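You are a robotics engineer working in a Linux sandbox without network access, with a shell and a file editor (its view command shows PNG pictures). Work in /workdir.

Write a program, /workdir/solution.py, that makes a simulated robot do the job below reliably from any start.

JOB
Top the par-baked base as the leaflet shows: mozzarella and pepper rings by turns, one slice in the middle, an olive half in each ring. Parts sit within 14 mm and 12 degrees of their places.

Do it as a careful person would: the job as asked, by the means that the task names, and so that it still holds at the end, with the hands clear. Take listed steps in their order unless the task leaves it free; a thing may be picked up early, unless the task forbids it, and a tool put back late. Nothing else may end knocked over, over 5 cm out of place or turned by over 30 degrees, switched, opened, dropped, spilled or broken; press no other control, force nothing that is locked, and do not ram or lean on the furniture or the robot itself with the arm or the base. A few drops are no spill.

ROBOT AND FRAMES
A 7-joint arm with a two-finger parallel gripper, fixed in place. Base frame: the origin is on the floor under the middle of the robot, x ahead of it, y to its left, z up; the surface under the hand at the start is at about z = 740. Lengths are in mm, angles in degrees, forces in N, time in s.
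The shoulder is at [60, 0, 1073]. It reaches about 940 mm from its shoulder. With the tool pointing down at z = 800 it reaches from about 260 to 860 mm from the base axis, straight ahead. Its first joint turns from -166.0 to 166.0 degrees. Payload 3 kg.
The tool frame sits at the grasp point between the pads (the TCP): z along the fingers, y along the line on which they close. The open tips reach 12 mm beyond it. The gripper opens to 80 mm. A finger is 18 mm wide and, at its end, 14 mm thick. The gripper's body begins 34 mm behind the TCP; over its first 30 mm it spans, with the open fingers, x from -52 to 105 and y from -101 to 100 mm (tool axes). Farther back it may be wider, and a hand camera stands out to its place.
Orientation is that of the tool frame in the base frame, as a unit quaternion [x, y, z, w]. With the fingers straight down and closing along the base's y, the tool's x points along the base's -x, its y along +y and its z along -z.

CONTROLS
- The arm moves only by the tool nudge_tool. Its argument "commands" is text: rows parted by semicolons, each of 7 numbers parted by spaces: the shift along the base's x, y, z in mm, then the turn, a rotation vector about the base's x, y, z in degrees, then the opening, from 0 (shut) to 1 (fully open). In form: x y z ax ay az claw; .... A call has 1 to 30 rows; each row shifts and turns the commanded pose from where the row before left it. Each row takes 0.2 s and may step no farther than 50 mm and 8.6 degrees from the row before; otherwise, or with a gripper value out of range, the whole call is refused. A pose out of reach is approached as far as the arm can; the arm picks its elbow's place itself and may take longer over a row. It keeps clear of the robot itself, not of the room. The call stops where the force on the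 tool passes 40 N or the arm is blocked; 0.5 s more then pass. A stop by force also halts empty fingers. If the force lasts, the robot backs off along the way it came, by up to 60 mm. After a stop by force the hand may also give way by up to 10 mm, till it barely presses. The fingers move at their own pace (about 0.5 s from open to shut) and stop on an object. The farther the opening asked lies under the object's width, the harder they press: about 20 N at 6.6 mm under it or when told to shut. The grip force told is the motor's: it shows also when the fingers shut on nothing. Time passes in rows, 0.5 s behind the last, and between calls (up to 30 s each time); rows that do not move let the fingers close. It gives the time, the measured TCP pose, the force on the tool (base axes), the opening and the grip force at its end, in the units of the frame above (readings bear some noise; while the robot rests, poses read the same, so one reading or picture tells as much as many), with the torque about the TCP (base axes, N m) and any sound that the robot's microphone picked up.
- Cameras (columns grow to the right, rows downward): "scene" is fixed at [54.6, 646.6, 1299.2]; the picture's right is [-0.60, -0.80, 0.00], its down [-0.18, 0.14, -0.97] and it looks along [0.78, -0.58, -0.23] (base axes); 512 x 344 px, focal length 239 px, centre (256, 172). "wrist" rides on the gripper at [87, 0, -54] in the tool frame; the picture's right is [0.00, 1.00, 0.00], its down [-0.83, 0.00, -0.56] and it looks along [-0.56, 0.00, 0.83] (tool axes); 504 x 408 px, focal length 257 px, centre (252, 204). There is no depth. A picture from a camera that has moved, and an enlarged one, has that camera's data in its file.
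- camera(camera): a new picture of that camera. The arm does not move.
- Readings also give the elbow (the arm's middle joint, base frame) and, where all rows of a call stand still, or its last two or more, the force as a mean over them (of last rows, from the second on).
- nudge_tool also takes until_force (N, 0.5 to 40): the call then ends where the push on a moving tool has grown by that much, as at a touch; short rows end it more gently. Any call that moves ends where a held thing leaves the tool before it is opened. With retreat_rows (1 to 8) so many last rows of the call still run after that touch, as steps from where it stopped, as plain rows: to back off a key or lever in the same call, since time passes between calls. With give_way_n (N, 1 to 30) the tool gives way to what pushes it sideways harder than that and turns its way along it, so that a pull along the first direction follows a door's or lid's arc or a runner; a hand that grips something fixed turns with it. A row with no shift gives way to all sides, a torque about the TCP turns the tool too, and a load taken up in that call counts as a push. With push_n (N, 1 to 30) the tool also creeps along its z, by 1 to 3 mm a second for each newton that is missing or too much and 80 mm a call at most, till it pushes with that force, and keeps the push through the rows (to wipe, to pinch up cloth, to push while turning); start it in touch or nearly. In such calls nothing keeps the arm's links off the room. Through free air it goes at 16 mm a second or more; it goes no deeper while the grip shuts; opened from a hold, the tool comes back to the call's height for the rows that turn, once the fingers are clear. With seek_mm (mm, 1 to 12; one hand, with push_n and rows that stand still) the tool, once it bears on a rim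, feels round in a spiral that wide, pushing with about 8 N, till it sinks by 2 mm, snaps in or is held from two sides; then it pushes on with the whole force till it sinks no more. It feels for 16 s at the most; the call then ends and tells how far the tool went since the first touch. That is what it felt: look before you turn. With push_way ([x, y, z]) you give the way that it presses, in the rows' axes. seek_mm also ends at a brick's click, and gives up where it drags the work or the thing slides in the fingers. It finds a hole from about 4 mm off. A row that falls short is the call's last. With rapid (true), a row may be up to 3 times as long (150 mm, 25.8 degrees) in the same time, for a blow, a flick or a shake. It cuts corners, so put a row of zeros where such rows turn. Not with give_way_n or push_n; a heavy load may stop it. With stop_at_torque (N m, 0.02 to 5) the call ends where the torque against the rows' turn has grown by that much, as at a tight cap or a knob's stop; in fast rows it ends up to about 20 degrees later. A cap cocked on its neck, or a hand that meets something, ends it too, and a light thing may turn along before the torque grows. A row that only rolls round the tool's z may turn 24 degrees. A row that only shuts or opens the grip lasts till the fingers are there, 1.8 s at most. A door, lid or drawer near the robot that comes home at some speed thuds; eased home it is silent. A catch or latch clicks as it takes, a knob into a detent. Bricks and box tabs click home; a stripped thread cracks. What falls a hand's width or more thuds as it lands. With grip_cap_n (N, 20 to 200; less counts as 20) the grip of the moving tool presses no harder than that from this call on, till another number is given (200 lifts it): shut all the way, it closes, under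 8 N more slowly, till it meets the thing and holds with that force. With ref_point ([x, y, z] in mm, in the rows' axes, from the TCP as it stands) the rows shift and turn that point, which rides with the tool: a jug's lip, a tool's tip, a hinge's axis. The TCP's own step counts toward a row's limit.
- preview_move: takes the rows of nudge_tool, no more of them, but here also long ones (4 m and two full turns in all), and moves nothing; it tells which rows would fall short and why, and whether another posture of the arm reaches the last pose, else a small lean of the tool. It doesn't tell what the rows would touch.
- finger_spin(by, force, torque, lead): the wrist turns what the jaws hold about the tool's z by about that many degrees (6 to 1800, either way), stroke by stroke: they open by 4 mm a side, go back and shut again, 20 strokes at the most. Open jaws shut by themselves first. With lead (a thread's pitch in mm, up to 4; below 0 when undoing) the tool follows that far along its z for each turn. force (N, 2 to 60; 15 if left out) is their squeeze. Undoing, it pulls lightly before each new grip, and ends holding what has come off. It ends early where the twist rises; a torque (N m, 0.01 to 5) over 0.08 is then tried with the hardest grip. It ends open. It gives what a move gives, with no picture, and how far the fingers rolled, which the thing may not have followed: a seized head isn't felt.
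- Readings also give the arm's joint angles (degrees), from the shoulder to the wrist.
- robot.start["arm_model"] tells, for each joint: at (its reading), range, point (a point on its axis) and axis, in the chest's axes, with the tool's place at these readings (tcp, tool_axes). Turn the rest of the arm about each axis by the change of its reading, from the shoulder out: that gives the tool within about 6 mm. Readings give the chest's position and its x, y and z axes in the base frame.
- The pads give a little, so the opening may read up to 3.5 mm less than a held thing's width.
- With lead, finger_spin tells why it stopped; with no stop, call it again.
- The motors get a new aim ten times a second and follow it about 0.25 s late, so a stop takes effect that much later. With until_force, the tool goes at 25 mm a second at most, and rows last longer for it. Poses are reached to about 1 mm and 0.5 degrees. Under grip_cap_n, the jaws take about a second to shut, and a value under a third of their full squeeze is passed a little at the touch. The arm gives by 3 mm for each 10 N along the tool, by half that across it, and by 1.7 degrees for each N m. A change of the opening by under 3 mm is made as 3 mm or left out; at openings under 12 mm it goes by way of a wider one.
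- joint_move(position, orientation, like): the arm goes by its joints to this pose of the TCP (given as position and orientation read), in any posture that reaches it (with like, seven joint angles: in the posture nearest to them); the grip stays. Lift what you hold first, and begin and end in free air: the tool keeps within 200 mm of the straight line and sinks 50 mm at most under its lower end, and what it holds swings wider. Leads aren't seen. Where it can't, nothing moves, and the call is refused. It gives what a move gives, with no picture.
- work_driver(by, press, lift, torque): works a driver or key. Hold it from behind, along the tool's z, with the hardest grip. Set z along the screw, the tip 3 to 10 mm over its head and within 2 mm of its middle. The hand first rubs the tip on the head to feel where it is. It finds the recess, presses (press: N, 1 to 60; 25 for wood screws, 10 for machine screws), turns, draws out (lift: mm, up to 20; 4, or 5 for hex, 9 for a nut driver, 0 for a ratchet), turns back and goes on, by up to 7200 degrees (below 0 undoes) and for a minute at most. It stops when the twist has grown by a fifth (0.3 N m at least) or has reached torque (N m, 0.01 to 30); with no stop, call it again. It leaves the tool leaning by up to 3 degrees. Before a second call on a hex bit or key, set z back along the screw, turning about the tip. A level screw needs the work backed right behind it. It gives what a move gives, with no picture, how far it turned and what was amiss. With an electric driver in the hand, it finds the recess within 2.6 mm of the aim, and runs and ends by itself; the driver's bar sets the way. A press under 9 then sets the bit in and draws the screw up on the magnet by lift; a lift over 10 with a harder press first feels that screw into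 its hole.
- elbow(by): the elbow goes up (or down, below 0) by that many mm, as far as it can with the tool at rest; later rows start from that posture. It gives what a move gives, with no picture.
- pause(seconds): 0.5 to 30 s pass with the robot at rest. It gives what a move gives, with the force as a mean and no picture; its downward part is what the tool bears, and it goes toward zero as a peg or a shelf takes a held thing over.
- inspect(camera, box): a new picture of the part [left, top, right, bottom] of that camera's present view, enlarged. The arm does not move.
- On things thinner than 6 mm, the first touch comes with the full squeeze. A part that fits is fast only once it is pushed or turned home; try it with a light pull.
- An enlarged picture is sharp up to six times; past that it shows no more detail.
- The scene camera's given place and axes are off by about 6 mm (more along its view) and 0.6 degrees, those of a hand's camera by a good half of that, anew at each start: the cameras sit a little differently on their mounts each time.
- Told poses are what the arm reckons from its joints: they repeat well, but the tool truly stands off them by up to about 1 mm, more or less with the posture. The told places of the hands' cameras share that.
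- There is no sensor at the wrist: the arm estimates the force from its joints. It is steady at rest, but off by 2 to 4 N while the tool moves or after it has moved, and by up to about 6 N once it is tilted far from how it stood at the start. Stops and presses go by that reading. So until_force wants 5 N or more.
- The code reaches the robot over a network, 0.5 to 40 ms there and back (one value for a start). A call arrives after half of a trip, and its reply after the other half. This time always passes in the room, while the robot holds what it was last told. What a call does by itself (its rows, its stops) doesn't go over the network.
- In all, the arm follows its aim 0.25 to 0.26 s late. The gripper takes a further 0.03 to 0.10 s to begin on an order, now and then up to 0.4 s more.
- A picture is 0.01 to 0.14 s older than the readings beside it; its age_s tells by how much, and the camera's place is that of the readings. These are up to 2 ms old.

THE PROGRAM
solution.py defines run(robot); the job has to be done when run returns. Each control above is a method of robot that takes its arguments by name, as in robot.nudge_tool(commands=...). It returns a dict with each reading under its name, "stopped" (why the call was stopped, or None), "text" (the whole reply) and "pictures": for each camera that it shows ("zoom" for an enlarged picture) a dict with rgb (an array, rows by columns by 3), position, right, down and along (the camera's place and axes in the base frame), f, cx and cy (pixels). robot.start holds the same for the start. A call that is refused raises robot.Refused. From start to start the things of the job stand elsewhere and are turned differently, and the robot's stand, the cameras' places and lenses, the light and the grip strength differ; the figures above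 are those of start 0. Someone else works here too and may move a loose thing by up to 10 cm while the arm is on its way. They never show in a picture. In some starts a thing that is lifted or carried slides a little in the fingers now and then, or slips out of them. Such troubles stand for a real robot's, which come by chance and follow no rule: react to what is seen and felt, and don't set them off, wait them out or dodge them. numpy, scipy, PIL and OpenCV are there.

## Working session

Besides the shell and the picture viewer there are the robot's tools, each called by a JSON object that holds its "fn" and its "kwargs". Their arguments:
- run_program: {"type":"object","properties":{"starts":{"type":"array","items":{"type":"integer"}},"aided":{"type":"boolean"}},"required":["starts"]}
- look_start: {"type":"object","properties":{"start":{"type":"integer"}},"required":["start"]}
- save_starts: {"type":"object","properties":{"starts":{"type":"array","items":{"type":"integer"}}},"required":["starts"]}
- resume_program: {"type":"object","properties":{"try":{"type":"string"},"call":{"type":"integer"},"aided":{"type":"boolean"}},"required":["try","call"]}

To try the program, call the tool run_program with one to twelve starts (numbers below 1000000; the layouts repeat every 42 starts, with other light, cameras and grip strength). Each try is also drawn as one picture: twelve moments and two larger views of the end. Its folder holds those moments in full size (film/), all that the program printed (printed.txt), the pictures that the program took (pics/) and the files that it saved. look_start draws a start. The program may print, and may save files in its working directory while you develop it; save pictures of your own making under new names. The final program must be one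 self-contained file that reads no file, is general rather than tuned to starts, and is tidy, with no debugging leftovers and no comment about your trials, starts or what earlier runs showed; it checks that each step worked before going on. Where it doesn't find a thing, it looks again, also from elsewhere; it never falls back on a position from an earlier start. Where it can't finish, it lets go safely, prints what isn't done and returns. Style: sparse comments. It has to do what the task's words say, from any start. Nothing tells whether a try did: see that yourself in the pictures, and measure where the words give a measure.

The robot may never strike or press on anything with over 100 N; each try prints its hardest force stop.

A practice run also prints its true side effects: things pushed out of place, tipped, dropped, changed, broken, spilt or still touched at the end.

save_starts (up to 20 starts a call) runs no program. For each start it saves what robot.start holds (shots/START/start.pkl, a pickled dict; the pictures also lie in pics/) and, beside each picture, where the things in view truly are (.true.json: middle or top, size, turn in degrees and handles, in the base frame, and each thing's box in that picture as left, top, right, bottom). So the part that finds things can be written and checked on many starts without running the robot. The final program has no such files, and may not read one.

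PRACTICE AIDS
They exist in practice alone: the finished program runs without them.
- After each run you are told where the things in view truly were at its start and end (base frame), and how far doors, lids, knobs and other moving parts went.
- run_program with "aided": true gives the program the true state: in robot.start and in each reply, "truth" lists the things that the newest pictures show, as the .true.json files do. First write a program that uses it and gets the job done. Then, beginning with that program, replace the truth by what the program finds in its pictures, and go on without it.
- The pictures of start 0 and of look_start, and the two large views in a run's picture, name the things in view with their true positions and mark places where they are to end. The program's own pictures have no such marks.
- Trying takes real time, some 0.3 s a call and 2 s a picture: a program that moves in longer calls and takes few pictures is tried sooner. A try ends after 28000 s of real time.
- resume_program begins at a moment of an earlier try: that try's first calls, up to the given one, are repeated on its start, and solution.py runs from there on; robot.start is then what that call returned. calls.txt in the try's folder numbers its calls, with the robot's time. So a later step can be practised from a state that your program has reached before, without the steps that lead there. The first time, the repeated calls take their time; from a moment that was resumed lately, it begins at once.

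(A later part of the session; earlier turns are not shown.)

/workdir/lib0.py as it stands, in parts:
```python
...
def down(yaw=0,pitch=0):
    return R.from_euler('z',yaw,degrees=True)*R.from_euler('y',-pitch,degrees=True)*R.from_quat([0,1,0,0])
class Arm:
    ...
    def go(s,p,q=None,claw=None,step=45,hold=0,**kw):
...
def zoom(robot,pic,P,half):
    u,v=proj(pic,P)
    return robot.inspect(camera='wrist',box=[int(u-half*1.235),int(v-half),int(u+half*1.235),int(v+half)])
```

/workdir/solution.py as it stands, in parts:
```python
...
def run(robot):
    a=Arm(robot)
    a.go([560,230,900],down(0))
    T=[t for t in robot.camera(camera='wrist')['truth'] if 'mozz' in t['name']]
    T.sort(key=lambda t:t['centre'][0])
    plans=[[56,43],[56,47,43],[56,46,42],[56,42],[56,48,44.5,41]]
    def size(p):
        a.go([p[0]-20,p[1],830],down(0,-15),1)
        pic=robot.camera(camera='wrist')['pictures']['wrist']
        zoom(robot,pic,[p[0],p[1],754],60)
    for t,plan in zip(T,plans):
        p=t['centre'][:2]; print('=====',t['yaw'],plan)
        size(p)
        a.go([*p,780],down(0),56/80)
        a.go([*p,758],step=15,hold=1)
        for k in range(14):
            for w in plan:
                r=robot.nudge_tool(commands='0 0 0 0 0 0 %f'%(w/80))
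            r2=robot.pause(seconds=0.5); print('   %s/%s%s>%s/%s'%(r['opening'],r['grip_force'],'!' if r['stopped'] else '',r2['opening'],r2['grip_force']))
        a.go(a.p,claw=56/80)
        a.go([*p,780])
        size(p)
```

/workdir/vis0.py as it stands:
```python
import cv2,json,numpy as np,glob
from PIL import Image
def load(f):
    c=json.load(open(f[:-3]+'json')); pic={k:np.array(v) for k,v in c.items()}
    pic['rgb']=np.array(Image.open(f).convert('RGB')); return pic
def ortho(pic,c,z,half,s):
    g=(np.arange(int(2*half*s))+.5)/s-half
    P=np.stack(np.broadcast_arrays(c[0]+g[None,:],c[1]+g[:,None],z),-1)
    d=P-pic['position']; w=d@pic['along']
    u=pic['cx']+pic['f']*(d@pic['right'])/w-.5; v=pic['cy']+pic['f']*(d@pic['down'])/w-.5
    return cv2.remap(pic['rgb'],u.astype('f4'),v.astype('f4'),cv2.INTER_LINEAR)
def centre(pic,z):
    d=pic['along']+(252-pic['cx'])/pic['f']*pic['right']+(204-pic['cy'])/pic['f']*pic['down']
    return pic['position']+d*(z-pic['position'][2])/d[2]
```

{"fn": "run_program", "kwargs": {"starts": [8,9,14], "aided": true}}

```text
start 8: the program ran to its end; ended at 297 s after 318 calls; force stops 0; side effects: none; picture: runs/011_start8/film.png
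truly, at the start (base frame, mm): mozzarella slice middle [569.0, 170.0, 749.0], turned -46.0 degrees; mozzarella slice middle [612.0, 250.0, 749.0], turned 52.0 degrees; mozzarella slice middle [654.0, 169.0, 749.0], turned 9.0 degrees; mozzarella slice middle [698.0, 249.0, 749.0], turned 170.0 degrees; mozzarella slice middle [739.0, 168.0, 749.0], turned -163.0 degrees; green pepper ring middle [759.0, -331.0, 748.0], turned 40.0 degrees; green pepper ring middle [752.0, -410.0, 748.0], turned 87.0 degrees; green pepper ring middle [679.0, -324.0, 748.0], turned 21.0 degrees; green pepper ring middle [673.0, -404.0, 748.0], turned 12.0 degrees; black olive half middle [616.0, -324.0, 749.0], turned 173.0 degrees; black olive half middle [610.0, -394.0, 749.0], turned 164.0 degrees; black olive half middle [556.0, -301.0, 749.0], turned 114.0 degrees; black olive half middle [521.0, -380.0, 745.0], turned -53.0 degrees; par-baked base middle [662.0, -70.0, 759.0], turned -90.0 degrees; round serving board middle [662.0, -70.0, 746.0], turned -90.0 degrees
truly, at the end (base frame, mm): mozzarella slice middle [567.0, 171.0, 749.0], turned -56.0 degrees; mozzarella slice middle [611.0, 250.0, 749.0], turned 56.0 degrees; mozzarella slice middle [653.0, 169.0, 749.0], turned 11.0 degrees; mozzarella slice middle [698.0, 248.0, 749.0], turned 169.0 degrees; mozzarella slice middle [737.0, 168.0, 749.0], turned -169.0 degrees; green pepper ring middle [759.0, -331.0, 748.0], turned 40.0 degrees; green pepper ring middle [752.0, -410.0, 748.0], turned 87.0 degrees; green pepper ring middle [679.0, -324.0, 748.0], turned 21.0 degrees; green pepper ring middle [673.0, -404.0, 748.0], turned 12.0 degrees; black olive half middle [616.0, -324.0, 749.0], turned 173.0 degrees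; black olive half middle [610.0, -394.0, 749.0], turned 164.0 degrees; black olive half middle [556.0, -301.0, 749.0], turned 114.0 degrees; black olive half middle [521.0, -380.0, 745.0], turned -53.0 degrees; black tray middle [655.0, 209.0, 745.0], turned -91.0 degrees; par-baked base middle [662.0, -70.0, 759.0], turned -90.0 degrees; round serving board middle [662.0, -70.0, 746.0], turned -90.0 degrees
] t 116.7 F [-0.1, -0.1, 1.2] open 55.8 0.0 None []
go [654. 169. 758.] -> [653.6 169.2 757.7] t 117.9 F [0.1, 0.0, 1.0] open 55.8 0.1 None []
   41.2/2.5!>42.5/0.8
   42.1/1.5>42.1/1.0
   41.9/2.6>41.3/1.6
   41.3/1.2!>41.3/1.5
   42.0/1.7>41.5/0.6
   42.5/1.7>42.1/0.8
   42.0/1.4!>42.6/1.6
   41.7/1.0!>41.6/1.6
   41.3/2.3!>40.3/0.0
   36.8/9.1!>42.0/0.7
   41.3/2.3!>38.4/12.2
   41.5/5.6>42.9/6.1
   41.9/2.0>41.6/1.5
   42.2/2.2>41.6/1.3
go [653.6 169.2 757.7] -> [653.  168.8 760.1] t 172.6 F [0.1, -0.2, 1.0] open 55.6 0.1 None []
go [654. 169. 780.] -> [654.  168.8 779.5] t 173.3 F [-0.4, -0.6, 0.9] open 55.6 0.1 None []
go [634. 169. 830.] -> [633.6 169.6 830.6] t 174.3 F [-1.3, 1.2, 0.0] open 79.6 0.1 None []
===== 170.0 [56, 42]
go [678. 249. 830.] -> [679.2 248.8 829.3] t 175.5 F [-0.9, -0.1, -1.4] open 79.6 0.1 None []
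go [698. 249. 780.] -> [697.3 249.5 780.3] t 176.7 F [-0.8, 0.0, 2.1] open 55.6 0.1 None []
go [698. 249. 758.] -> [697.8 248.5 757.3] t 177.8 F [0.7, 0.0, 0.3] open 55.6 0.0 None []
   42.4/1.3>42.2/1.5
   36.7/9.2!>42.6/1.1
   42.4/1.6>42.2/0.5
   42.1/0.2!>37.2/9.7
   42.2/2.5>41.9/1.2
   42.6/2.0>42.4/1.0
   38.4/0.1!>41.6/18.6
   41.3/2.1!>38.4/12.7
   36.7/8.8!>42.2/1.3
   41.3/4.6>42.8/1.3
   42.5/1.6>42.2/0.6
   42.2/0.1!>37.8/10.1
   42.4/1.5>42.2/1.1
   41.3/1.6!>41.3/1.9
go [697.8 248.5 757.3] -> [697.8 248.6 759.4] t 219.6 F [-0.8, 0.1, 1.1] open 56.3 0.1 None []
go [698. 249. 780.] -> [697.2 248.4 780.1] t 220.3 F [-0.2, 1.4, 1.3] open 56.3 0.1 None []
go [678. 249. 830.] -> [678.4 249.8 830. ] t 221.3 F [-1.3, -0.6, 0.5] open 80.0 0.1 None []
===== -163.0 [56, 48, 44.5, 41]
go [719. 168. 830.] -> [718.7 167.9 829.5] t 222.5 F [-0.8, -0.3, 0.5] open 80.0 0.0 None []
go [739. 168. 780.] -> [739.7 167.8 780.9] t 223.5 F [-0.9, -1.6, 1.8] open 56.0 0.1 None []
go [739. 168. 758.] -> [739.5 167.8 758.1] t 224.7 F [-0.9, 0.5, 2.5] open 56.0 0.2 None []
   36.4/9.7!>41.2/1.7
   41.3/0.2!>50.6/0.3
   40.6/1.5!>40.4/1.3
   40.6/1.3!>40.6/1.7
   39.3/3.0!>41.7/3.2
   40.8/2.8>40.3/1.8
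   41.0/0.0!>40.6/0.1
   41.1/1.4>41.1/0.9
   39.3/2.7!>41.5/2.7
   41.3/0.1!>36.7/10.6
   40.6/5.8>41.5/1.8
   39.1/2.0!>41.5/1.5
   40.4/6.4>42.6/7.1
   41.3/2.5>40.7/1.7
go [739.5 167.8 758.1] -> [738.1 168.2 759.3] t 295.1 F [-0.9, 1.7, 2.1] open 55.6 0.1 None []
go [739. 168. 780.] -> [739.2 168.3 779.2] t 295.8 F [1.1, -0.5, 0.9] open 55.6 0.0 None []
go [719. 168. 830.] -> [718.5 167.2 830.6] t 296.8 F [-0.9, 0.4, 0.9] open 79.7 0.1 None []

start 9: the program ran to its end; ended at 289 s after 318 calls; force stops 0; side effects: none; picture: runs/011_start9/film.png
truly, at the start (base frame, mm): mozzarella slice middle [589.0, 276.0, 749.0], turned -45.0 degrees; mozzarella slice middle [632.0, 356.0, 749.0], turned 53.0 degrees; mozzarella slice middle [674.0, 276.0, 749.0], turned 9.0 degrees; mozzarella slice middle [718.0, 356.0, 749.0], turned 171.0 degrees; mozzarella slice middle [759.0, 275.0, 749.0], turned -162.0 degrees; green pepper ring middle [752.0, -200.0, 748.0], turned 45.0 degrees; green pepper ring middle [770.0, -283.0, 748.0], turned -104.0 degrees; green pepper ring middle [667.0, -187.0, 748.0], turned 78.0 degrees; green pepper ring middle [677.0, -306.0, 748.0], turned 163.0 degrees; black olive half middle [609.0, -205.0, 749.0], turned 178.0 degrees; black olive half middle [609.0, -275.0, 749.0], turned 168.0 degrees; black olive half middle [567.0, -205.0, 749.0], turned 167.0 degrees; black olive half middle [567.0, -275.0, 749.0], turned 165.0 degrees; white tray middle [667.0, -240.0, 745.0], turned -90.0 degrees
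truly, at the end (base frame, mm): mozzarella slice middle [589.0, 276.0, 749.0], turned -45.0 degrees; mozzarella slice middle [633.0, 356.0, 749.0], turned 56.0 degrees; mozzarella slice middle [674.0, 276.0, 749.0], turned 11.0 degrees; mozzarella slice middle [718.0, 357.0, 749.0], turned 169.0 degrees; mozzarella slice middle [760.0, 275.0, 749.0], turned -169.0 degrees; green pepper ring middle [752.0, -200.0, 748.0], turned 45.0 degrees; green pepper ring middle [770.0, -283.0, 748.0], turned -104.0 degrees; green pepper ring middle [667.0, -187.0, 748.0], turned 78.0 degrees; green pepper ring middle [677.0, -306.0, 748.0], turned 163.0 degrees; black tray middle [674.0, 316.0, 745.0], turned -90.0 degrees; par-baked base middle [662.0, 30.0, 759.0], turned -90.0 degrees; round serving board middle [662.0, 30.0, 746.0], turned -90.0 degrees; garden pizza leaflet middle [932.0, 30.0, 873.0], turned -90.0 degrees
2 779.2] t 113.2 F [0.6, 0.2, 0.5] open 56.1 0.1 None []
go [674. 276. 758.] -> [673.7 276.1 758.1] t 114.2 F [0.6, -0.1, 0.7] open 56.1 0.1 None []
   41.2/1.6!>41.2/1.3
   40.9/1.3>40.9/1.0
   40.9/1.5>40.9/2.2
   40.9/1.5!>40.9/1.7
   41.2/1.5!>41.2/2.1
   41.2/1.7!>41.2/1.6
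   41.2/1.7!>41.2/1.6
   41.2/1.0!>41.2/1.4
   41.2/1.1!>41.2/1.8
   40.9/1.6!>40.9/1.8
   42.2/1.1!>42.2/1.3
   40.6/2.0!>40.6/2.1
   41.9/1.4!>41.9/0.9
   40.9/1.8!>40.9/2.2
go [673.7 276.1 758.1] -> [673.7 276.  759.5] t 166.5 F [0.7, -0.1, 0.6] open 55.8 0.1 None []
go [674. 276. 780.] -> [674.  276.3 779.8] t 167.3 F [1.1, 0.0, 0.4] open 55.8 0.1 None []
go [654. 276. 830.] -> [653.6 276.1 830.3] t 168.3 F [1.4, -0.5, 0.3] open 79.9 0.1 None []
===== 171.0 [56, 42]
go [698. 356. 830.] -> [698.5 355.9 830.2] t 169.4 F [1.2, -1.1, 0.5] open 79.9 0.0 None []
go [718. 356. 780.] -> [717.9 355.7 780.4] t 170.5 F [0.6, -0.4, 0.9] open 55.8 0.1 None []
go [718. 356. 758.] -> [717.9 356.4 758.1] t 172.4 F [-0.1, -0.1, -0.4] open 55.8 0.1 None []
   40.6/1.7!>40.6/2.5
   41.9/1.2>41.9/1.8
   41.2/1.5!>41.2/1.5
   41.2/1.3!>41.2/1.5
   41.2/1.4>41.2/1.6
   41.2/1.7>41.2/1.6
   41.2/1.8>41.2/1.8
   41.2/2.1>41.2/1.4
   41.2/1.5!>41.2/1.6
   40.9/1.5>40.9/2.6
   40.9/2.2!>40.9/2.4
   42.2/0.7>41.9/1.3
   41.6/1.3!>41.6/1.7
   41.9/0.0!>41.9/0.5
go [717.9 356.4 758.1] -> [717.8 356.4 758.6] t 213.2 F [0.4, -0.4, -0.5] open 56.1 0.1 None []
go [718. 356. 780.] -> [717.4 355.9 779.6] t 213.9 F [1.4, 0.0, -0.2] open 56.1 0.0 None []
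go [698. 356. 830.] -> [697.8 355.2 830.1] t 214.9 F [0.4, -0.2, 0.0] open 79.9 0.1 None []
===== -162.0 [56, 48, 44.5, 41]
go [739. 275. 830.] -> [739.7 276.5 830.4] t 216.0 F [0.6, 0.1, 0.0] open 79.9 0.1 None []
go [759. 275. 780.] -> [758.4 274.2 780.6] t 217.1 F [0.1, -0.6, 0.4] open 56.1 0.1 None []
go [759. 275. 758.] -> [759.4 274.8 757.8] t 218.2 F [0.5, 0.8, 0.8] open 56.1 0.1 None []
   39.9/2.8!>39.9/2.9
   40.6/1.6!>40.6/2.2
   38.9/3.6>38.6/3.7
   40.6/0.3!>40.9/0.6
   39.9/1.5!>39.9/1.4
   39.6/2.1>39.6/1.4
   40.6/0.7!>40.6/0.8
   40.9/1.1!>40.9/0.7
   40.9/0.1!>40.9/0.9
   39.6/1.3>39.6/1.3
   40.6/0.2!>40.6/0.9
   40.9/0.5>40.9/0.8
   39.3/1.3>39.3/0.9
   39.3/0.8>39.3/1.2
go [759.4 274.8 757.8] -> [759.6 274.8 758.9] t 287.8 F [0.7, 0.8, 0.7] open 56.1 0.0 None []
go [759. 275. 780.] -> [758.3 275.4 778.5] t 288.5 F [0.2, -0.7, -0.3] open 56.1 0.0 None []
go [739. 275. 830.] -> [739.6 274.6 830.7] t 289.4 F [0.0, -0.7, 0.4] open 79.9 0.1 None []

start 14: the program ran to its end; ended at 290 s after 318 calls; force stops 0; side effects: none; picture: runs/011_start14/film.png
truly, at the start (base frame, mm): mozzarella slice middle [563.0, 295.0, 749.0], turned 68.0 degrees; mozzarella slice middle [623.0, 379.0, 749.0], turned 57.0 degrees; mozzarella slice middle [671.0, 302.0, 749.0], turned 13.0 degrees; mozzarella slice middle [709.0, 384.0, 749.0], turned 175.0 degrees; mozzarella slice middle [756.0, 307.0, 749.0], turned -158.0 degrees; green pepper ring middle [758.0, -169.0, 748.0], turned 32.0 degrees; green pepper ring middle [742.0, -247.0, 748.0], turned 80.0 degrees; green pepper ring middle [680.0, -152.0, 748.0], turned 14.0 degrees; green pepper ring middle [634.0, -249.0, 748.0], turned -37.0 degrees; black olive half middle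 [618.0, -144.0, 749.0], turned 166.0 degrees; black olive half middle [585.0, -294.0, 745.0], turned 115.0 degrees; black olive half middle [573.0, -100.0, 749.0], turned 103.0 degrees; black olive half middle [548.0, -194.0, 749.0], turned -172.0 degrees; par-baked base middle [662.0, 80.0, 759.0], turned -90.0 degrees; round serving board middle [662.0, 80.0, 746.0], turned -90.0 degrees
truly, at the end (base frame, mm): mozzarella slice middle [562.0, 297.0, 749.0], turned 79.0 degrees; mozzarella slice middle [623.0, 382.0, 749.0], turned 56.0 degrees; mozzarella slice middle [671.0, 302.0, 749.0], turned 11.0 degrees; mozzarella slice middle [708.0, 384.0, 749.0], turned 169.0 degrees; mozzarella slice middle [756.0, 307.0, 749.0], turned -169.0 degrees; green pepper ring middle [758.0, -169.0, 748.0], turned 32.0 degrees; green pepper ring middle [742.0, -247.0, 748.0], turned 80.0 degrees; green pepper ring middle [680.0, -152.0, 748.0], turned 14.0 degrees; green pepper ring middle [634.0, -249.0, 748.0], turned -37.0 degrees; black tray middle [668.0, 344.0, 745.0], turned -86.0 degrees; par-baked base middle [662.0, 80.0, 759.0], turned -90.0 degrees; round serving board middle [662.0, 80.0, 746.0], turned -90.0 degrees; garden pizza leaflet middle [932.0, 80.0, 873.0], turned -90.0 degrees
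 t 111.3 F [1.1, -0.6, -1.5] open 56.0 0.2 None []
go [671. 302. 758.] -> [671.2 302.  757.1] t 112.4 F [0.3, 1.5, 0.3] open 56.0 0.1 None []
   42.2/0.9>42.2/1.2
   40.4/2.2!>40.4/1.6
   41.8/1.2!>41.8/1.4
   42.0/1.1>42.0/0.8
   42.4/0.9>42.4/0.7
   39.6/3.4!>42.4/1.6
   41.2/2.4!>41.2/1.3
   42.2/0.7>42.4/1.4
   41.2/1.6!>41.2/1.4
   42.4/1.1>42.4/1.2
   40.8/1.7!>40.8/1.9
   42.2/1.6>42.0/1.3
   41.8/9.7>42.6/1.4
   42.0/1.5!>41.8/1.3
go [671.2 302.  757.1] -> [671.1 302.2 758.1] t 165.4 F [0.7, 1.7, -0.9] open 56.0 0.2 None []
go [671. 302. 780.] -> [670.6 302.3 779.8] t 166.1 F [1.4, 0.5, -2.7] open 56.0 0.1 None []
go [651. 302. 830.] -> [650.7 301.9 830. ] t 167.0 F [1.7, 0.0, -1.5] open 80.0 0.0 None []
===== 175.0 [56, 42]
go [689. 384. 830.] -> [689.3 384.4 830.5] t 168.2 F [0.8, -0.4, -0.9] open 80.0 0.0 None []
go [709. 384. 780.] -> [709.  383.5 780. ] t 169.4 F [1.5, -0.7, -1.6] open 56.0 0.1 None []
go [709. 384. 758.] -> [709.5 383.9 757.7] t 170.5 F [1.0, -0.8, -1.1] open 56.0 0.1 None []
   42.2/1.5>42.2/1.0
   39.6/3.9!>42.0/1.6
   42.4/1.1>42.4/0.7
   41.0/1.8!>41.0/2.1
   42.2/1.5>42.2/1.5
   39.6/3.2!>42.2/1.5
   39.6/3.4!>40.4/3.7
   41.0/2.0!>41.0/1.8
   42.2/1.7>42.4/0.8
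   41.0/2.1!>41.0/2.8
   42.2/1.3>42.2/0.9
   39.6/3.6!>39.6/26.8
   40.4/1.5!>40.4/1.0
   40.8/1.0>40.8/1.7
go [709.5 383.9 757.7] -> [709.6 384.4 759.3] t 212.2 F [0.7, -0.2, -1.4] open 55.6 0.0 None []
go [709. 384. 780.] -> [708.7 383.8 779.8] t 212.9 F [1.0, -0.6, -1.0] open 55.6 0.1 None []
go [689. 384. 830.] -> [688.8 384.4 830.7] t 213.8 F [2.5, -0.7, 0.3] open 79.6 0.1 None []
===== -158.0 [56, 48, 44.5, 41]
go [736. 307. 830.] -> [736.2 307.5 829.9] t 215.8 F [2.3, 0.4, -1.9] open 79.6 0.1 None []
go [756. 307. 780.] -> [756.5 306.5 779.5] t 217.6 F [-0.4, -1.1, -1.4] open 55.6 0.1 None []
go [756. 307. 758.] -> [756.7 306.5 758.4] t 218.7 F [1.7, -0.4, -0.3] open 55.6 0.1 None []
   38.8/4.3!>38.8/4.6
   40.6/2.5!>40.6/2.1
   41.0/2.7>41.0/2.1
   40.4/2.1!>40.4/1.8
   41.2/1.4!>41.2/1.5
   40.8/1.8!>40.8/2.4
   40.8/1.7!>40.8/1.7
   40.2/1.4!>40.4/2.2
   41.2/1.8>41.0/1.6
   40.8/1.3!>40.8/2.7
   39.8/2.2!>39.8/2.5
   41.4/1.4>41.4/1.1
   39.6/1.6>39.6/1.1
   40.8/1.0!>40.8/1.1
go [756.7 306.5 758.4] -> [756.6 307.1 760.5] t 287.0 F [2.1, 0.0, -0.8] open 56.0 0.0 None []
go [756. 307. 780.] -> [756.1 306.8 779.7] t 287.8 F [0.9, 2.7, -2.9] open 56.0 0.0 None []
go [736. 307. 830.] -> [735.5 306.8 830. ] t 289.5 F [2.0, 0.9, -1.5] open 80.0 0.1 None []
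```

```bash
cd /workdir; for s in 8 9 14; do grep -E "=====|^   " runs/011_start$s/printed.txt | tr -d '\n' | sed 's/=====/\n/g; s/   / /g'; echo; done
python3 -c "
from vis0 import *
for s in (8,9,14):
  L=[]
  for f in sorted(glob.glob(f'runs/011_start{s}/pics/*zoom.png')):
    p=load(f); o=ortho(p,centre(p,754),754,32,5)
    g=o.mean(-1); m=g>(np.percentile(g,20)+np.percentile(g,80))/2
    n,l,st,ce=cv2.connectedComponentsWithStats(m.astype('u1')); i=l[160,160]
    L.append('%.1f'%(st[i,3]/5))
  print(L)
"
```

```text
 -46.0 [56, 43] 39.3/0.2!>41.9/16.3 43.2/1.3>43.2/0.9 42.2/1.4!>42.2/1.3 42.8/2.4!>42.2/1.2 42.4/1.4!>42.2/1.0 42.4/1.5!>42.2/0.7 42.5/1.9!>42.2/1.0 42.5/1.4!>42.2/1.6 37.4/9.0!>42.8/0.5 43.3/1.0>43.2/0.5 42.4/1.3!>42.2/1.1 42.4/1.4!>42.2/0.8 42.4/1.4!>42.2/0.3 42.5/1.3!>42.2/1.6
 52.0 [56, 47, 43] 43.3/2.6>42.6/1.0 43.6/1.8>43.2/0.7 43.3/0.3!>43.2/0.6 42.5/1.5!>42.2/1.0 42.4/1.5!>42.2/0.9 42.4/1.0!>42.2/0.5 42.9/2.7>42.2/1.1 43.0/1.3>42.4/1.4 42.4/1.0!>42.2/0.7 43.0/2.2>42.2/1.4 37.8/9.3!>43.4/0.9 43.0/2.7>42.4/0.8 43.2/1.8>42.4/1.2 38.1/9.1!>43.2/0.9
 9.0 [56, 46, 42] 41.2/2.5!>42.5/0.8 42.1/1.5>42.1/1.0 41.9/2.6>41.3/1.6 41.3/1.2!>41.3/1.5 42.0/1.7>41.5/0.6 42.5/1.7>42.1/0.8 42.0/1.4!>42.6/1.6 41.7/1.0!>41.6/1.6 41.3/2.3!>40.3/0.0 36.8/9.1!>42.0/0.7 41.3/2.3!>38.4/12.2 41.5/5.6>42.9/6.1 41.9/2.0>41.6/1.5 42.2/2.2>41.6/1.3
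 170.0 [56, 42] 42.4/1.3>42.2/1.5 36.7/9.2!>42.6/1.1 42.4/1.6>42.2/0.5 42.1/0.2!>37.2/9.7 42.2/2.5>41.9/1.2 42.6/2.0>42.4/1.0 38.4/0.1!>41.6/18.6 41.3/2.1!>38.4/12.7 36.7/8.8!>42.2/1.3 41.3/4.6>42.8/1.3 42.5/1.6>42.2/0.6 42.2/0.1!>37.8/10.1 42.4/1.5>42.2/1.1 41.3/1.6!>41.3/1.9
 -163.0 [56, 48, 44.5, 41] 36.4/9.7!>41.2/1.7 41.3/0.2!>50.6/0.3 40.6/1.5!>40.4/1.3 40.6/1.3!>40.6/1.7 39.3/3.0!>41.7/3.2 40.8/2.8>40.3/1.8 41.0/0.0!>40.6/0.1 41.1/1.4>41.1/0.9 39.3/2.7!>41.5/2.7 41.3/0.1!>36.7/10.6 40.6/5.8>41.5/1.8 39.1/2.0!>41.5/1.5 40.4/6.4>42.6/7.1 41.3/2.5>40.7/1.7

 -45.0 [56, 43] 42.2/1.0!>42.2/1.0 42.2/1.6!>42.2/1.5 40.9/5.9!>42.9/0.8 41.6/1.8>41.6/2.2 42.9/0.8!>42.9/1.1 42.9/1.0>42.9/0.7 41.6/1.2>41.6/1.7 42.9/0.7!>42.9/0.3 42.9/0.8!>42.9/0.4 41.9/1.6!>41.9/1.3 42.9/0.6>42.9/0.1 41.9/1.2!>41.9/1.5 42.9/1.2>42.9/1.0 41.9/1.2!>41.9/1.5
 53.0 [56, 47, 43] 42.2/1.5!>42.2/1.6 41.9/2.2>41.6/1.7 42.9/0.7!>42.9/1.4 42.2/1.0!>41.9/1.3 41.9/1.9!>41.6/1.8 42.9/1.5!>42.9/1.1 42.2/1.0!>42.2/1.5 41.9/1.2!>41.9/0.9 43.2/1.2>43.2/1.1 41.6/1.3>41.6/1.7 42.9/1.4!>42.9/1.3 43.2/1.4>42.9/0.6 41.9/1.3!>41.9/1.7 42.9/0.6>42.9/1.2
 9.0 [56, 46, 42] 41.2/1.6!>41.2/1.3 40.9/1.3>40.9/1.0 40.9/1.5>40.9/2.2 40.9/1.5!>40.9/1.7 41.2/1.5!>41.2/2.1 41.2/1.7!>41.2/1.6 41.2/1.7!>41.2/1.6 41.2/1.0!>41.2/1.4 41.2/1.1!>41.2/1.8 40.9/1.6!>40.9/1.8 42.2/1.1!>42.2/1.3 40.6/2.0!>40.6/2.1 41.9/1.4!>41.9/0.9 40.9/1.8!>40.9/2.2
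 171.0 [56, 42] 40.6/1.7!>40.6/2.5 41.9/1.2>41.9/1.8 41.2/1.5!>41.2/1.5 41.2/1.3!>41.2/1.5 41.2/1.4>41.2/1.6 41.2/1.7>41.2/1.6 41.2/1.8>41.2/1.8 41.2/2.1>41.2/1.4 41.2/1.5!>41.2/1.6 40.9/1.5>40.9/2.6 40.9/2.2!>40.9/2.4 42.2/0.7>41.9/1.3 41.6/1.3!>41.6/1.7 41.9/0.0!>41.9/0.5
 -162.0 [56, 48, 44.5, 41] 39.9/2.8!>39.9/2.9 40.6/1.6!>40.6/2.2 38.9/3.6>38.6/3.7 40.6/0.3!>40.9/0.6 39.9/1.5!>39.9/1.4 39.6/2.1>39.6/1.4 40.6/0.7!>40.6/0.8 40.9/1.1!>40.9/0.7 40.9/0.1!>40.9/0.9 39.6/1.3>39.6/1.3 40.6/0.2!>40.6/0.9 40.9/0.5>40.9/0.8 39.3/1.3>39.3/0.9 39.3/0.8>39.3/1.2

 68.0 [56, 43] 43.2/0.7>43.2/0.8 40.4/3.4!>42.8/0.9 42.8/0.7!>42.8/0.5 43.2/1.0>43.2/1.2 40.4/3.5!>42.8/38.1 43.2/1.2>43.2/0.8 40.4/3.7!>41.2/5.2 42.8/0.5!>42.8/0.8 42.8/0.8!>42.8/0.7 43.0/0.2!>43.0/0.0 43.2/1.2>43.2/0.9 41.2/0.7>41.2/1.4 41.4/1.3>41.4/1.0 41.4/1.2>41.4/1.8
 57.0 [56, 47, 43] 43.2/1.0>43.2/0.8 40.4/2.7!>42.6/0.6 43.2/0.7>43.0/1.0 43.2/1.5>43.2/1.6 41.6/1.5!>41.6/1.6 42.8/1.3!>42.8/0.7 43.2/1.2>43.2/1.7 40.2/3.7!>42.8/1.2 43.2/1.4>43.2/1.7 40.2/3.8!>42.8/0.0 43.0/1.2!>43.0/1.2 43.2/1.1>43.2/0.9 40.4/2.9!>41.2/32.9 41.6/1.6>41.4/0.7
 13.0 [56, 46, 42] 42.2/0.9>42.2/1.2 40.4/2.2!>40.4/1.6 41.8/1.2!>41.8/1.4 42.0/1.1>42.0/0.8 42.4/0.9>42.4/0.7 39.6/3.4!>42.4/1.6 41.2/2.4!>41.2/1.3 42.2/0.7>42.4/1.4 41.2/1.6!>41.2/1.4 42.4/1.1>42.4/1.2 40.8/1.7!>40.8/1.9 42.2/1.6>42.0/1.3 41.8/9.7>42.6/1.4 42.0/1.5!>41.8/1.3
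 175.0 [56, 42] 42.2/1.5>42.2/1.0 39.6/3.9!>42.0/1.6 42.4/1.1>42.4/0.7 41.0/1.8!>41.0/2.1 42.2/1.5>42.2/1.5 39.6/3.2!>42.2/1.5 39.6/3.4!>40.4/3.7 41.0/2.0!>41.0/1.8 42.2/1.7>42.4/0.8 41.0/2.1!>41.0/2.8 42.2/1.3>42.2/0.9 39.6/3.6!>39.6/26.8 40.4/1.5!>40.4/1.0 40.8/1.0>40.8/1.7
 -158.0 [56, 48, 44.5, 41] 38.8/4.3!>38.8/4.6 40.6/2.5!>40.6/2.1 41.0/2.7>41.0/2.1 40.4/2.1!>40.4/1.8 41.2/1.4!>41.2/1.5 40.8/1.8!>40.8/2.4 40.8/1.7!>40.8/1.7 40.2/1.4!>40.4/2.2 41.2/1.8>41.0/1.6 40.8/1.3!>40.8/2.7 39.8/2.2!>39.8/2.5 41.4/1.4>41.4/1.1 39.6/1.6>39.6/1.1 40.8/1.0!>40.8/1.1
['46.2', '46.6', '46.6', '46.8', '44.8', '45.0', '45.0', '44.8', '45.0', '43.8']
['45.8', '45.4', '46.0', '46.6', '44.8', '44.6', '44.6', '43.8', '44.8', '42.0']
['47.8', '47.6', '47.0', '46.6', '45.4', '44.4', '45.2', '44.2', '45.8', '43.4']
```

```bash
cd /workdir; python3 - <<'E'
s=open('solution.py').read()
s=s.replace("plans=[[56,43],[56,47,43],[56,46,42],[56,42],[56,48,44.5,41]]","plans=[[56,43],[56,42],[56,41]]")
s=s.replace("%(w/80))","%(w/80),grip_cap_n=20)")
open('solution.py','w').write(s)
E
```

```text
(no output)
```

{"fn": "run_program", "kwargs": {"starts": [8,14], "aided": true}}

```text
start 8: the program ran to its end; ended at 149 s after 158 calls; force stops 0; side effects: none; picture: runs/012_start8/film.png
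truly, at the start (base frame, mm): mozzarella slice middle [569.0, 170.0, 749.0], turned -46.0 degrees; mozzarella slice middle [612.0, 250.0, 749.0], turned 52.0 degrees; mozzarella slice middle [654.0, 169.0, 749.0], turned 9.0 degrees; mozzarella slice middle [698.0, 249.0, 749.0], turned 170.0 degrees; mozzarella slice middle [739.0, 168.0, 749.0], turned -163.0 degrees; green pepper ring middle [759.0, -331.0, 748.0], turned 40.0 degrees; green pepper ring middle [752.0, -410.0, 748.0], turned 87.0 degrees; green pepper ring middle [679.0, -324.0, 748.0], turned 21.0 degrees; green pepper ring middle [673.0, -404.0, 748.0], turned 12.0 degrees; black olive half middle [616.0, -324.0, 749.0], turned 173.0 degrees; black olive half middle [610.0, -394.0, 749.0], turned 164.0 degrees; black olive half middle [556.0, -301.0, 749.0], turned 114.0 degrees; black olive half middle [521.0, -380.0, 745.0], turned -53.0 degrees; par-baked base middle [662.0, -70.0, 759.0], turned -90.0 degrees; round serving board middle [662.0, -70.0, 746.0], turned -90.0 degrees
truly, at the end (base frame, mm): mozzarella slice middle [567.0, 170.0, 749.0], turned -56.0 degrees; mozzarella slice middle [610.0, 250.0, 749.0], turned 57.0 degrees; mozzarella slice middle [654.0, 169.0, 749.0], turned 12.0 degrees; mozzarella slice middle [698.0, 249.0, 749.0], turned 170.0 degrees; mozzarella slice middle [739.0, 168.0, 749.0], turned -163.0 degrees; green pepper ring middle [759.0, -331.0, 748.0], turned 40.0 degrees; green pepper ring middle [752.0, -410.0, 748.0], turned 87.0 degrees; green pepper ring middle [679.0, -324.0, 748.0], turned 21.0 degrees; green pepper ring middle [673.0, -404.0, 748.0], turned 12.0 degrees; black olive half middle [616.0, -324.0, 749.0], turned 173.0 degrees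; black olive half middle [610.0, -394.0, 749.0], turned 164.0 degrees; black olive half middle [556.0, -301.0, 749.0], turned 114.0 degrees; black olive half middle [521.0, -380.0, 745.0], turned -53.0 degrees; black tray middle [655.0, 209.0, 745.0], turned -91.0 degrees; par-baked base middle [662.0, -70.0, 759.0], turned -90.0 degrees; round serving board middle [662.0, -70.0, 746.0], turned -90.0 degrees
-> [568.5 170.3 780.1] t 5.5 F [-1.4, -0.8, 1.4] open 56.0 0.1 None []
go [569. 170. 758.] -> [568.8 169.8 758. ] t 6.7 F [-1.0, -0.2, 2.1] open 56.0 0.1 None []
   39.3/0.2!>41.9/16.3
   43.2/1.3>43.2/0.9
   42.2/1.4!>42.2/1.3
   42.8/2.4!>42.2/1.2
   42.4/1.4!>42.2/1.0
   43.0/2.8>42.2/0.8
   42.4/0.9!>42.2/1.4
   42.4/1.3!>42.2/1.2
   42.4/1.6!>42.2/1.1
   42.5/1.9!>42.2/0.7
   42.5/1.2!>42.2/1.1
   42.5/1.2!>42.2/1.5
   42.5/0.9!>42.2/1.2
   43.0/2.2>42.4/0.9
go [568.8 169.8 758. ] -> [568.2 170.6 759. ] t 52.1 F [-0.6, -0.9, 0.8] open 56.4 0.1 None []
go [569. 170. 780.] -> [568.8 169.8 779.5] t 52.8 F [-0.6, -0.4, 1.8] open 56.4 0.0 None []
go [549. 170. 830.] -> [548.6 170.1 830.2] t 53.8 F [-0.9, -0.7, -0.6] open 80.0 0.1 None []
===== 52.0 [56, 42]
go [592. 250. 830.] -> [592.4 249.9 830.8] t 55.0 F [-0.5, 0.1, 0.4] open 80.0 0.1 None []
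go [612. 250. 780.] -> [611.5 250.  779.2] t 56.1 F [-1.8, -0.8, -0.1] open 56.0 0.2 None []
go [612. 250. 758.] -> [612.3 249.9 758.1] t 57.3 F [1.2, 0.3, 0.8] open 56.0 0.0 None []
   42.2/2.6>41.7/1.2
   42.5/1.7>42.2/1.0
   37.3/9.6!>40.6/15.6
   42.4/1.8>42.1/1.5
   37.4/10.2!>42.2/0.8
   42.5/1.2>42.1/1.4
   41.0/16.8>42.2/4.8
   37.1/9.2!>42.6/1.1
   42.4/1.6>42.1/1.3
   42.2/3.6>41.3/1.7
   41.6/5.3>42.6/6.1
   37.2/9.5!>41.1/16.3
   42.1/1.7>41.9/1.2
   42.6/1.8>42.2/1.1
go [612.3 249.9 758.1] -> [612.3 249.8 759.2] t 98.9 F [1.0, -0.4, 0.9] open 56.3 0.0 None []
go [612. 250. 780.] -> [612.3 250.1 779.7] t 99.8 F [-0.5, 1.0, 0.1] open 56.3 0.0 None []
go [592. 250. 830.] -> [591.7 250.3 830.6] t 100.8 F [-1.0, -0.5, 1.0] open 80.0 0.0 None []
===== 9.0 [56, 41]
go [634. 169. 830.] -> [633.8 168.9 829.5] t 102.0 F [-1.2, 0.4, 0.9] open 80.0 0.0 None []
go [654. 169. 780.] -> [654.5 168.5 781. ] t 103.0 F [-1.0, 0.4, 0.9] open 56.0 0.1 None []
go [654. 169. 758.] -> [653.5 169.2 757.1] t 104.2 F [-0.3, -0.7, 2.3] open 56.0 0.1 None []
   39.4/16.5>41.1/1.9
   36.1/9.4!>41.7/1.7
   41.5/1.8>41.3/1.6
   39.4/3.7!>42.0/5.6
   41.5/1.6>41.3/1.6
   37.6/0.2!>38.4/13.1
   41.9/1.5>41.6/1.6
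   41.6/2.1>41.3/1.7
   37.4/0.0!>38.9/15.2
   41.6/1.4>41.5/1.1
   41.5/2.5>41.3/1.4
   39.1/2.4!>40.6/17.9
   41.5/2.4>41.3/1.1
   41.0/3.0>41.3/1.1
go [653.5 169.2 757.1] -> [653.5 169.4 758.4] t 147.3 F [-0.3, -0.4, 0.0] open 56.3 0.0 None []
go [654. 169. 780.] -> [653.7 169.3 780.3] t 148.0 F [1.0, 0.5, 0.9] open 56.3 0.1 None []
go [634. 169. 830.] -> [633.5 169.1 829.5] t 149.0 F [0.5, -0.3, 2.0] open 80.0 0.1 None []

start 14: the program ran to its end; ended at 149 s after 158 calls; force stops 0; side effects: none; picture: runs/012_start14/film.png
truly, at the start (base frame, mm): mozzarella slice middle [563.0, 295.0, 749.0], turned 68.0 degrees; mozzarella slice middle [623.0, 379.0, 749.0], turned 57.0 degrees; mozzarella slice middle [671.0, 302.0, 749.0], turned 13.0 degrees; mozzarella slice middle [709.0, 384.0, 749.0], turned 175.0 degrees; mozzarella slice middle [756.0, 307.0, 749.0], turned -158.0 degrees; green pepper ring middle [758.0, -169.0, 748.0], turned 32.0 degrees; green pepper ring middle [742.0, -247.0, 748.0], turned 80.0 degrees; green pepper ring middle [680.0, -152.0, 748.0], turned 14.0 degrees; green pepper ring middle [634.0, -249.0, 748.0], turned -37.0 degrees; black olive half middle [618.0, -144.0, 749.0], turned 166.0 degrees; black olive half middle [585.0, -294.0, 745.0], turned 115.0 degrees; black olive half middle [573.0, -100.0, 749.0], turned 103.0 degrees; black olive half middle [548.0, -194.0, 749.0], turned -172.0 degrees; par-baked base middle [662.0, 80.0, 759.0], turned -90.0 degrees; round serving board middle [662.0, 80.0, 746.0], turned -90.0 degrees
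truly, at the end (base frame, mm): mozzarella slice middle [563.0, 295.0, 749.0], turned 74.0 degrees; mozzarella slice middle [623.0, 379.0, 749.0], turned 56.0 degrees; mozzarella slice middle [671.0, 302.0, 749.0], turned 11.0 degrees; mozzarella slice middle [709.0, 384.0, 749.0], turned 175.0 degrees; mozzarella slice middle [756.0, 307.0, 749.0], turned -158.0 degrees; green pepper ring middle [758.0, -169.0, 748.0], turned 32.0 degrees; green pepper ring middle [742.0, -247.0, 748.0], turned 80.0 degrees; green pepper ring middle [680.0, -152.0, 748.0], turned 14.0 degrees; green pepper ring middle [634.0, -249.0, 748.0], turned -37.0 degrees; black tray middle [668.0, 342.0, 745.0], turned -86.0 degrees; par-baked base middle [662.0, 80.0, 759.0], turned -90.0 degrees; round serving board middle [662.0, 80.0, 746.0], turned -90.0 degrees; garden pizza leaflet middle [932.0, 80.0, 873.0], turned -90.0 degrees
None []
go [563. 295. 780.] -> [562.7 295.2 780.3] t 4.1 F [1.6, 0.9, -0.2] open 56.0 0.1 None []
go [563. 295. 758.] -> [563.2 295.3 758.2] t 5.2 F [1.1, 0.4, -1.9] open 56.0 0.1 None []
   42.6/2.3>42.2/1.7
   40.4/3.4!>42.8/0.2
   43.0/0.8!>43.2/1.4
   42.8/3.0>42.2/1.7
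   43.2/7.9>41.6/1.8
   43.4/2.2>43.0/0.9
   43.2/1.9>43.0/0.8
   42.6/3.0>42.2/1.6
   43.6/1.6>43.6/0.6
   42.2/2.0!>42.2/1.8
   43.2/2.1>43.2/0.5
   43.6/1.6>43.2/0.9
   43.2/7.1>41.6/2.0
   43.2/1.4>42.8/1.1
go [563.2 295.3 758.2] -> [563.  295.1 758.8] t 46.8 F [0.5, 0.2, -1.7] open 56.0 0.0 None []
go [563. 295. 780.] -> [562.4 294.7 779.4] t 47.5 F [1.4, 0.4, -2.0] open 56.0 0.0 None []
go [543. 295. 830.] -> [543.4 294.8 830.9] t 48.5 F [1.1, -0.8, -2.0] open 80.0 0.0 None []
===== 57.0 [56, 42]
go [603. 379. 830.] -> [603.6 379.3 828.9] t 49.7 F [0.5, -0.9, -0.7] open 80.0 0.0 None []
go [623. 379. 780.] -> [622.6 379.7 780.7] t 51.0 F [0.8, 0.1, 0.6] open 56.0 0.1 None []
go [623. 379. 758.] -> [623.2 378.4 757.5] t 52.2 F [0.5, 0.6, 0.6] open 56.0 0.0 None []
   42.4/1.8>42.4/2.4
   42.2/2.3>42.0/2.8
   42.8/2.5>42.6/2.2
   42.2/2.4>42.4/2.9
   42.4/11.0>42.8/1.2
   42.2/2.2>42.4/3.2
   41.8/2.7!>41.6/2.4
   42.0/2.1>42.0/2.4
   41.6/7.5>42.8/1.2
   42.2/1.4>42.0/1.3
   42.2/1.0>42.2/1.2
   42.4/1.6>42.4/1.1
   41.2/3.9>40.8/2.3
   42.4/2.8>42.4/2.0
go [623.2 378.4 757.5] -> [622.7 379.3 758.4] t 96.0 F [1.5, 2.2, 0.7] open 55.6 0.0 None []
go [623. 379. 780.] -> [623.2 378.3 780.3] t 96.7 F [2.5, -0.5, -0.8] open 55.6 0.1 None []
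go [603. 379. 830.] -> [602.9 378.5 830.1] t 97.7 F [1.3, 0.3, -2.2] open 79.6 0.1 None []
===== 13.0 [56, 41]
go [651. 302. 830.] -> [651.  302.8 830. ] t 98.8 F [0.9, 0.6, -1.2] open 79.6 0.0 None []
go [671. 302. 780.] -> [670.8 302.2 781.1] t 99.8 F [0.6, 0.6, 0.6] open 59.4 0.0 None []
go [671. 302. 758.] -> [671.2 302.1 757.2] t 100.9 F [1.0, 0.6, -0.1] open 56.4 0.1 None []
   40.0/2.5!>40.0/2.1
   41.4/2.0>41.4/1.2
   40.0/1.8!>40.0/2.6
   41.4/1.7>41.4/1.2
   39.8/2.4!>39.8/2.9
   41.2/1.3>41.2/0.9
   39.8/3.0!>39.8/2.4
   41.2/1.9>41.2/2.0
   41.2/2.3>41.2/2.3
   34.2/12.7!>41.4/1.4
   40.0/2.1>39.8/1.9
   41.4/1.8>41.2/1.9
   39.4/2.1!>39.4/1.7
   40.0/2.4>39.8/0.9
go [671.2 302.1 757.2] -> [671.  302.4 758.7] t 146.8 F [1.5, 0.5, -0.2] open 56.0 0.1 None []
go [671. 302. 780.] -> [670.1 302.  779.7] t 147.5 F [0.4, 0.1, -2.2] open 56.0 0.1 None []
go [651. 302. 830.] -> [652.2 301.6 829.9] t 148.7 F [2.2, -0.9, -1.6] open 80.0 0.1 None []
```

```bash
cd /workdir; for s in 8 14; do grep -E "=====|^   " runs/012_start$s/printed.txt | tr -d '\n' | sed 's/=====/\n/g; s/   / /g'; echo; done
python3 -c "
from vis0 import *
for s in (8,14):
  L=[]
  for f in sorted(glob.glob(f'runs/012_start{s}/pics/*zoom.png')):
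    p=load(f); o=ortho(p,centre(p,754),754,32,5)
    g=o.mean(-1); m=g>(np.percentile(g,20)+np.percentile(g,80))/2
    n,l,st,ce=cv2.connectedComponentsWithStats(m.astype('u1')); i=l[160,160]
    L.append('%.1f'%(st[i,3]/5))
  print(L)
"
```

```text
 -46.0 [56, 43] 39.3/0.2!>41.9/16.3 43.2/1.3>43.2/0.9 42.2/1.4!>42.2/1.3 42.8/2.4!>42.2/1.2 42.4/1.4!>42.2/1.0 43.0/2.8>42.2/0.8 42.4/0.9!>42.2/1.4 42.4/1.3!>42.2/1.2 42.4/1.6!>42.2/1.1 42.5/1.9!>42.2/0.7 42.5/1.2!>42.2/1.1 42.5/1.2!>42.2/1.5 42.5/0.9!>42.2/1.2 43.0/2.2>42.4/0.9
 52.0 [56, 42] 42.2/2.6>41.7/1.2 42.5/1.7>42.2/1.0 37.3/9.6!>40.6/15.6 42.4/1.8>42.1/1.5 37.4/10.2!>42.2/0.8 42.5/1.2>42.1/1.4 41.0/16.8>42.2/4.8 37.1/9.2!>42.6/1.1 42.4/1.6>42.1/1.3 42.2/3.6>41.3/1.7 41.6/5.3>42.6/6.1 37.2/9.5!>41.1/16.3 42.1/1.7>41.9/1.2 42.6/1.8>42.2/1.1
 9.0 [56, 41] 39.4/16.5>41.1/1.9 36.1/9.4!>41.7/1.7 41.5/1.8>41.3/1.6 39.4/3.7!>42.0/5.6 41.5/1.6>41.3/1.6 37.6/0.2!>38.4/13.1 41.9/1.5>41.6/1.6 41.6/2.1>41.3/1.7 37.4/0.0!>38.9/15.2 41.6/1.4>41.5/1.1 41.5/2.5>41.3/1.4 39.1/2.4!>40.6/17.9 41.5/2.4>41.3/1.1 41.0/3.0>41.3/1.1

 68.0 [56, 43] 42.6/2.3>42.2/1.7 40.4/3.4!>42.8/0.2 43.0/0.8!>43.2/1.4 42.8/3.0>42.2/1.7 43.2/7.9>41.6/1.8 43.4/2.2>43.0/0.9 43.2/1.9>43.0/0.8 42.6/3.0>42.2/1.6 43.6/1.6>43.6/0.6 42.2/2.0!>42.2/1.8 43.2/2.1>43.2/0.5 43.6/1.6>43.2/0.9 43.2/7.1>41.6/2.0 43.2/1.4>42.8/1.1
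 57.0 [56, 42] 42.4/1.8>42.4/2.4 42.2/2.3>42.0/2.8 42.8/2.5>42.6/2.2 42.2/2.4>42.4/2.9 42.4/11.0>42.8/1.2 42.2/2.2>42.4/3.2 41.8/2.7!>41.6/2.4 42.0/2.1>42.0/2.4 41.6/7.5>42.8/1.2 42.2/1.4>42.0/1.3 42.2/1.0>42.2/1.2 42.4/1.6>42.4/1.1 41.2/3.9>40.8/2.3 42.4/2.8>42.4/2.0
 13.0 [56, 41] 40.0/2.5!>40.0/2.1 41.4/2.0>41.4/1.2 40.0/1.8!>40.0/2.6 41.4/1.7>41.4/1.2 39.8/2.4!>39.8/2.9 41.2/1.3>41.2/0.9 39.8/3.0!>39.8/2.4 41.2/1.9>41.2/2.0 41.2/2.3>41.2/2.3 34.2/12.7!>41.4/1.4 40.0/2.1>39.8/1.9 41.4/1.8>41.2/1.9 39.4/2.1!>39.4/1.7 40.0/2.4>39.8/0.9
['46.2', '47.0', '46.6', '46.8', '45.0', '44.8']
['47.6', '47.6', '47.0', '47.2', '45.4', '43.2']
```

```bash
cd /workdir; cat lib0.py - > solution.py <<'E'
def run(robot):
    a=Arm(robot)
    import builtins
    g=a.go
    def get(p,name='olive'):
        r=robot.camera(camera='wrist')
        T=[t for t in r['truth'] if name in t['name']]
        return min(T,key=lambda t:np.hypot(t['centre'][0]-p[0],t['centre'][1]-p[1])) if T else None
    def yaw(): 
        x=a.q.apply([-1,0,0]); return np.degrees(np.arctan2(x[1],x[0]))
    p=[609,-205]
    a.go([*p,850],down(0))
    t=get(p)
    a.go([*p,780],down(0),32/80); a.go([*p,758],step=15); a.go(a.p,claw=14/80); a.go([*p,790]); p=[480,-100]; a.go([*p,790]); a.go([*p,755]); a.go(a.p,claw=32/80); a.go([*p,790])
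    rel=lambda t:'%4d/%d z%.1f w%.1f F%.0f'%((t['yaw']-yaw()+90)%180-90,t['tilt'],t['centre'][2]-a.p[2],a.last['opening'],a.last['grip_force']) if t else 'none'
    print(robot.preview_move(commands='400 0 0 0 0 0 1;100 0 0 0 0 0 1'))
    for off,h,w in [(0,1.5,14),(0,1.5,14),(0,1.5,0),(0,1.5,0),(0,1.5,15.5),(5,1.5,14),(-5,1.5,14),(10,1.5,14),(-10,1.5,14),(10,1.5,0),(-10,1.5,0),(20,1.5,14),(30,1.5,14),(45,1.5,14),(60,1.5,14),(75,1.5,18),(90,1.5,19),(0,3,14),(0,4,14),(0,5,13),(0,6,12),(0,7,10),(45,4,14),(90,4,17)]:
        a.go([*p,800],claw=34/80)
        t=get(p); p=t['centre'][:2]
        y=(t['yaw']+off+90)%180-90
        a.go([*p,775],down(y)); a.go([*p,752.3+h],step=10,hold=1); h2=a.p[2]-752.3
        a.go(a.p,claw=w/80,hold=1)
        a.go([*p,785],step=15); s1=rel(get(p))
        q=[480,-200 if p[1]>-100 else 0]
        a.go([*q,785],down(y+(60 if y<0 else -60)),step=30); s2=rel(get(q))
        a.go([*q,752.3+h+9],step=15,hold=1); a.go(a.p,claw=24/80); s3=rel(get(q)); 
        print('=====',off,round(h2,1),w,'|',s1,'|',s2,'|',s3)
        t=get(q)
        if t: p=t['centre'][:2]
        a.go([*a.p[:2],800])
E
```

```text
(no output)
```

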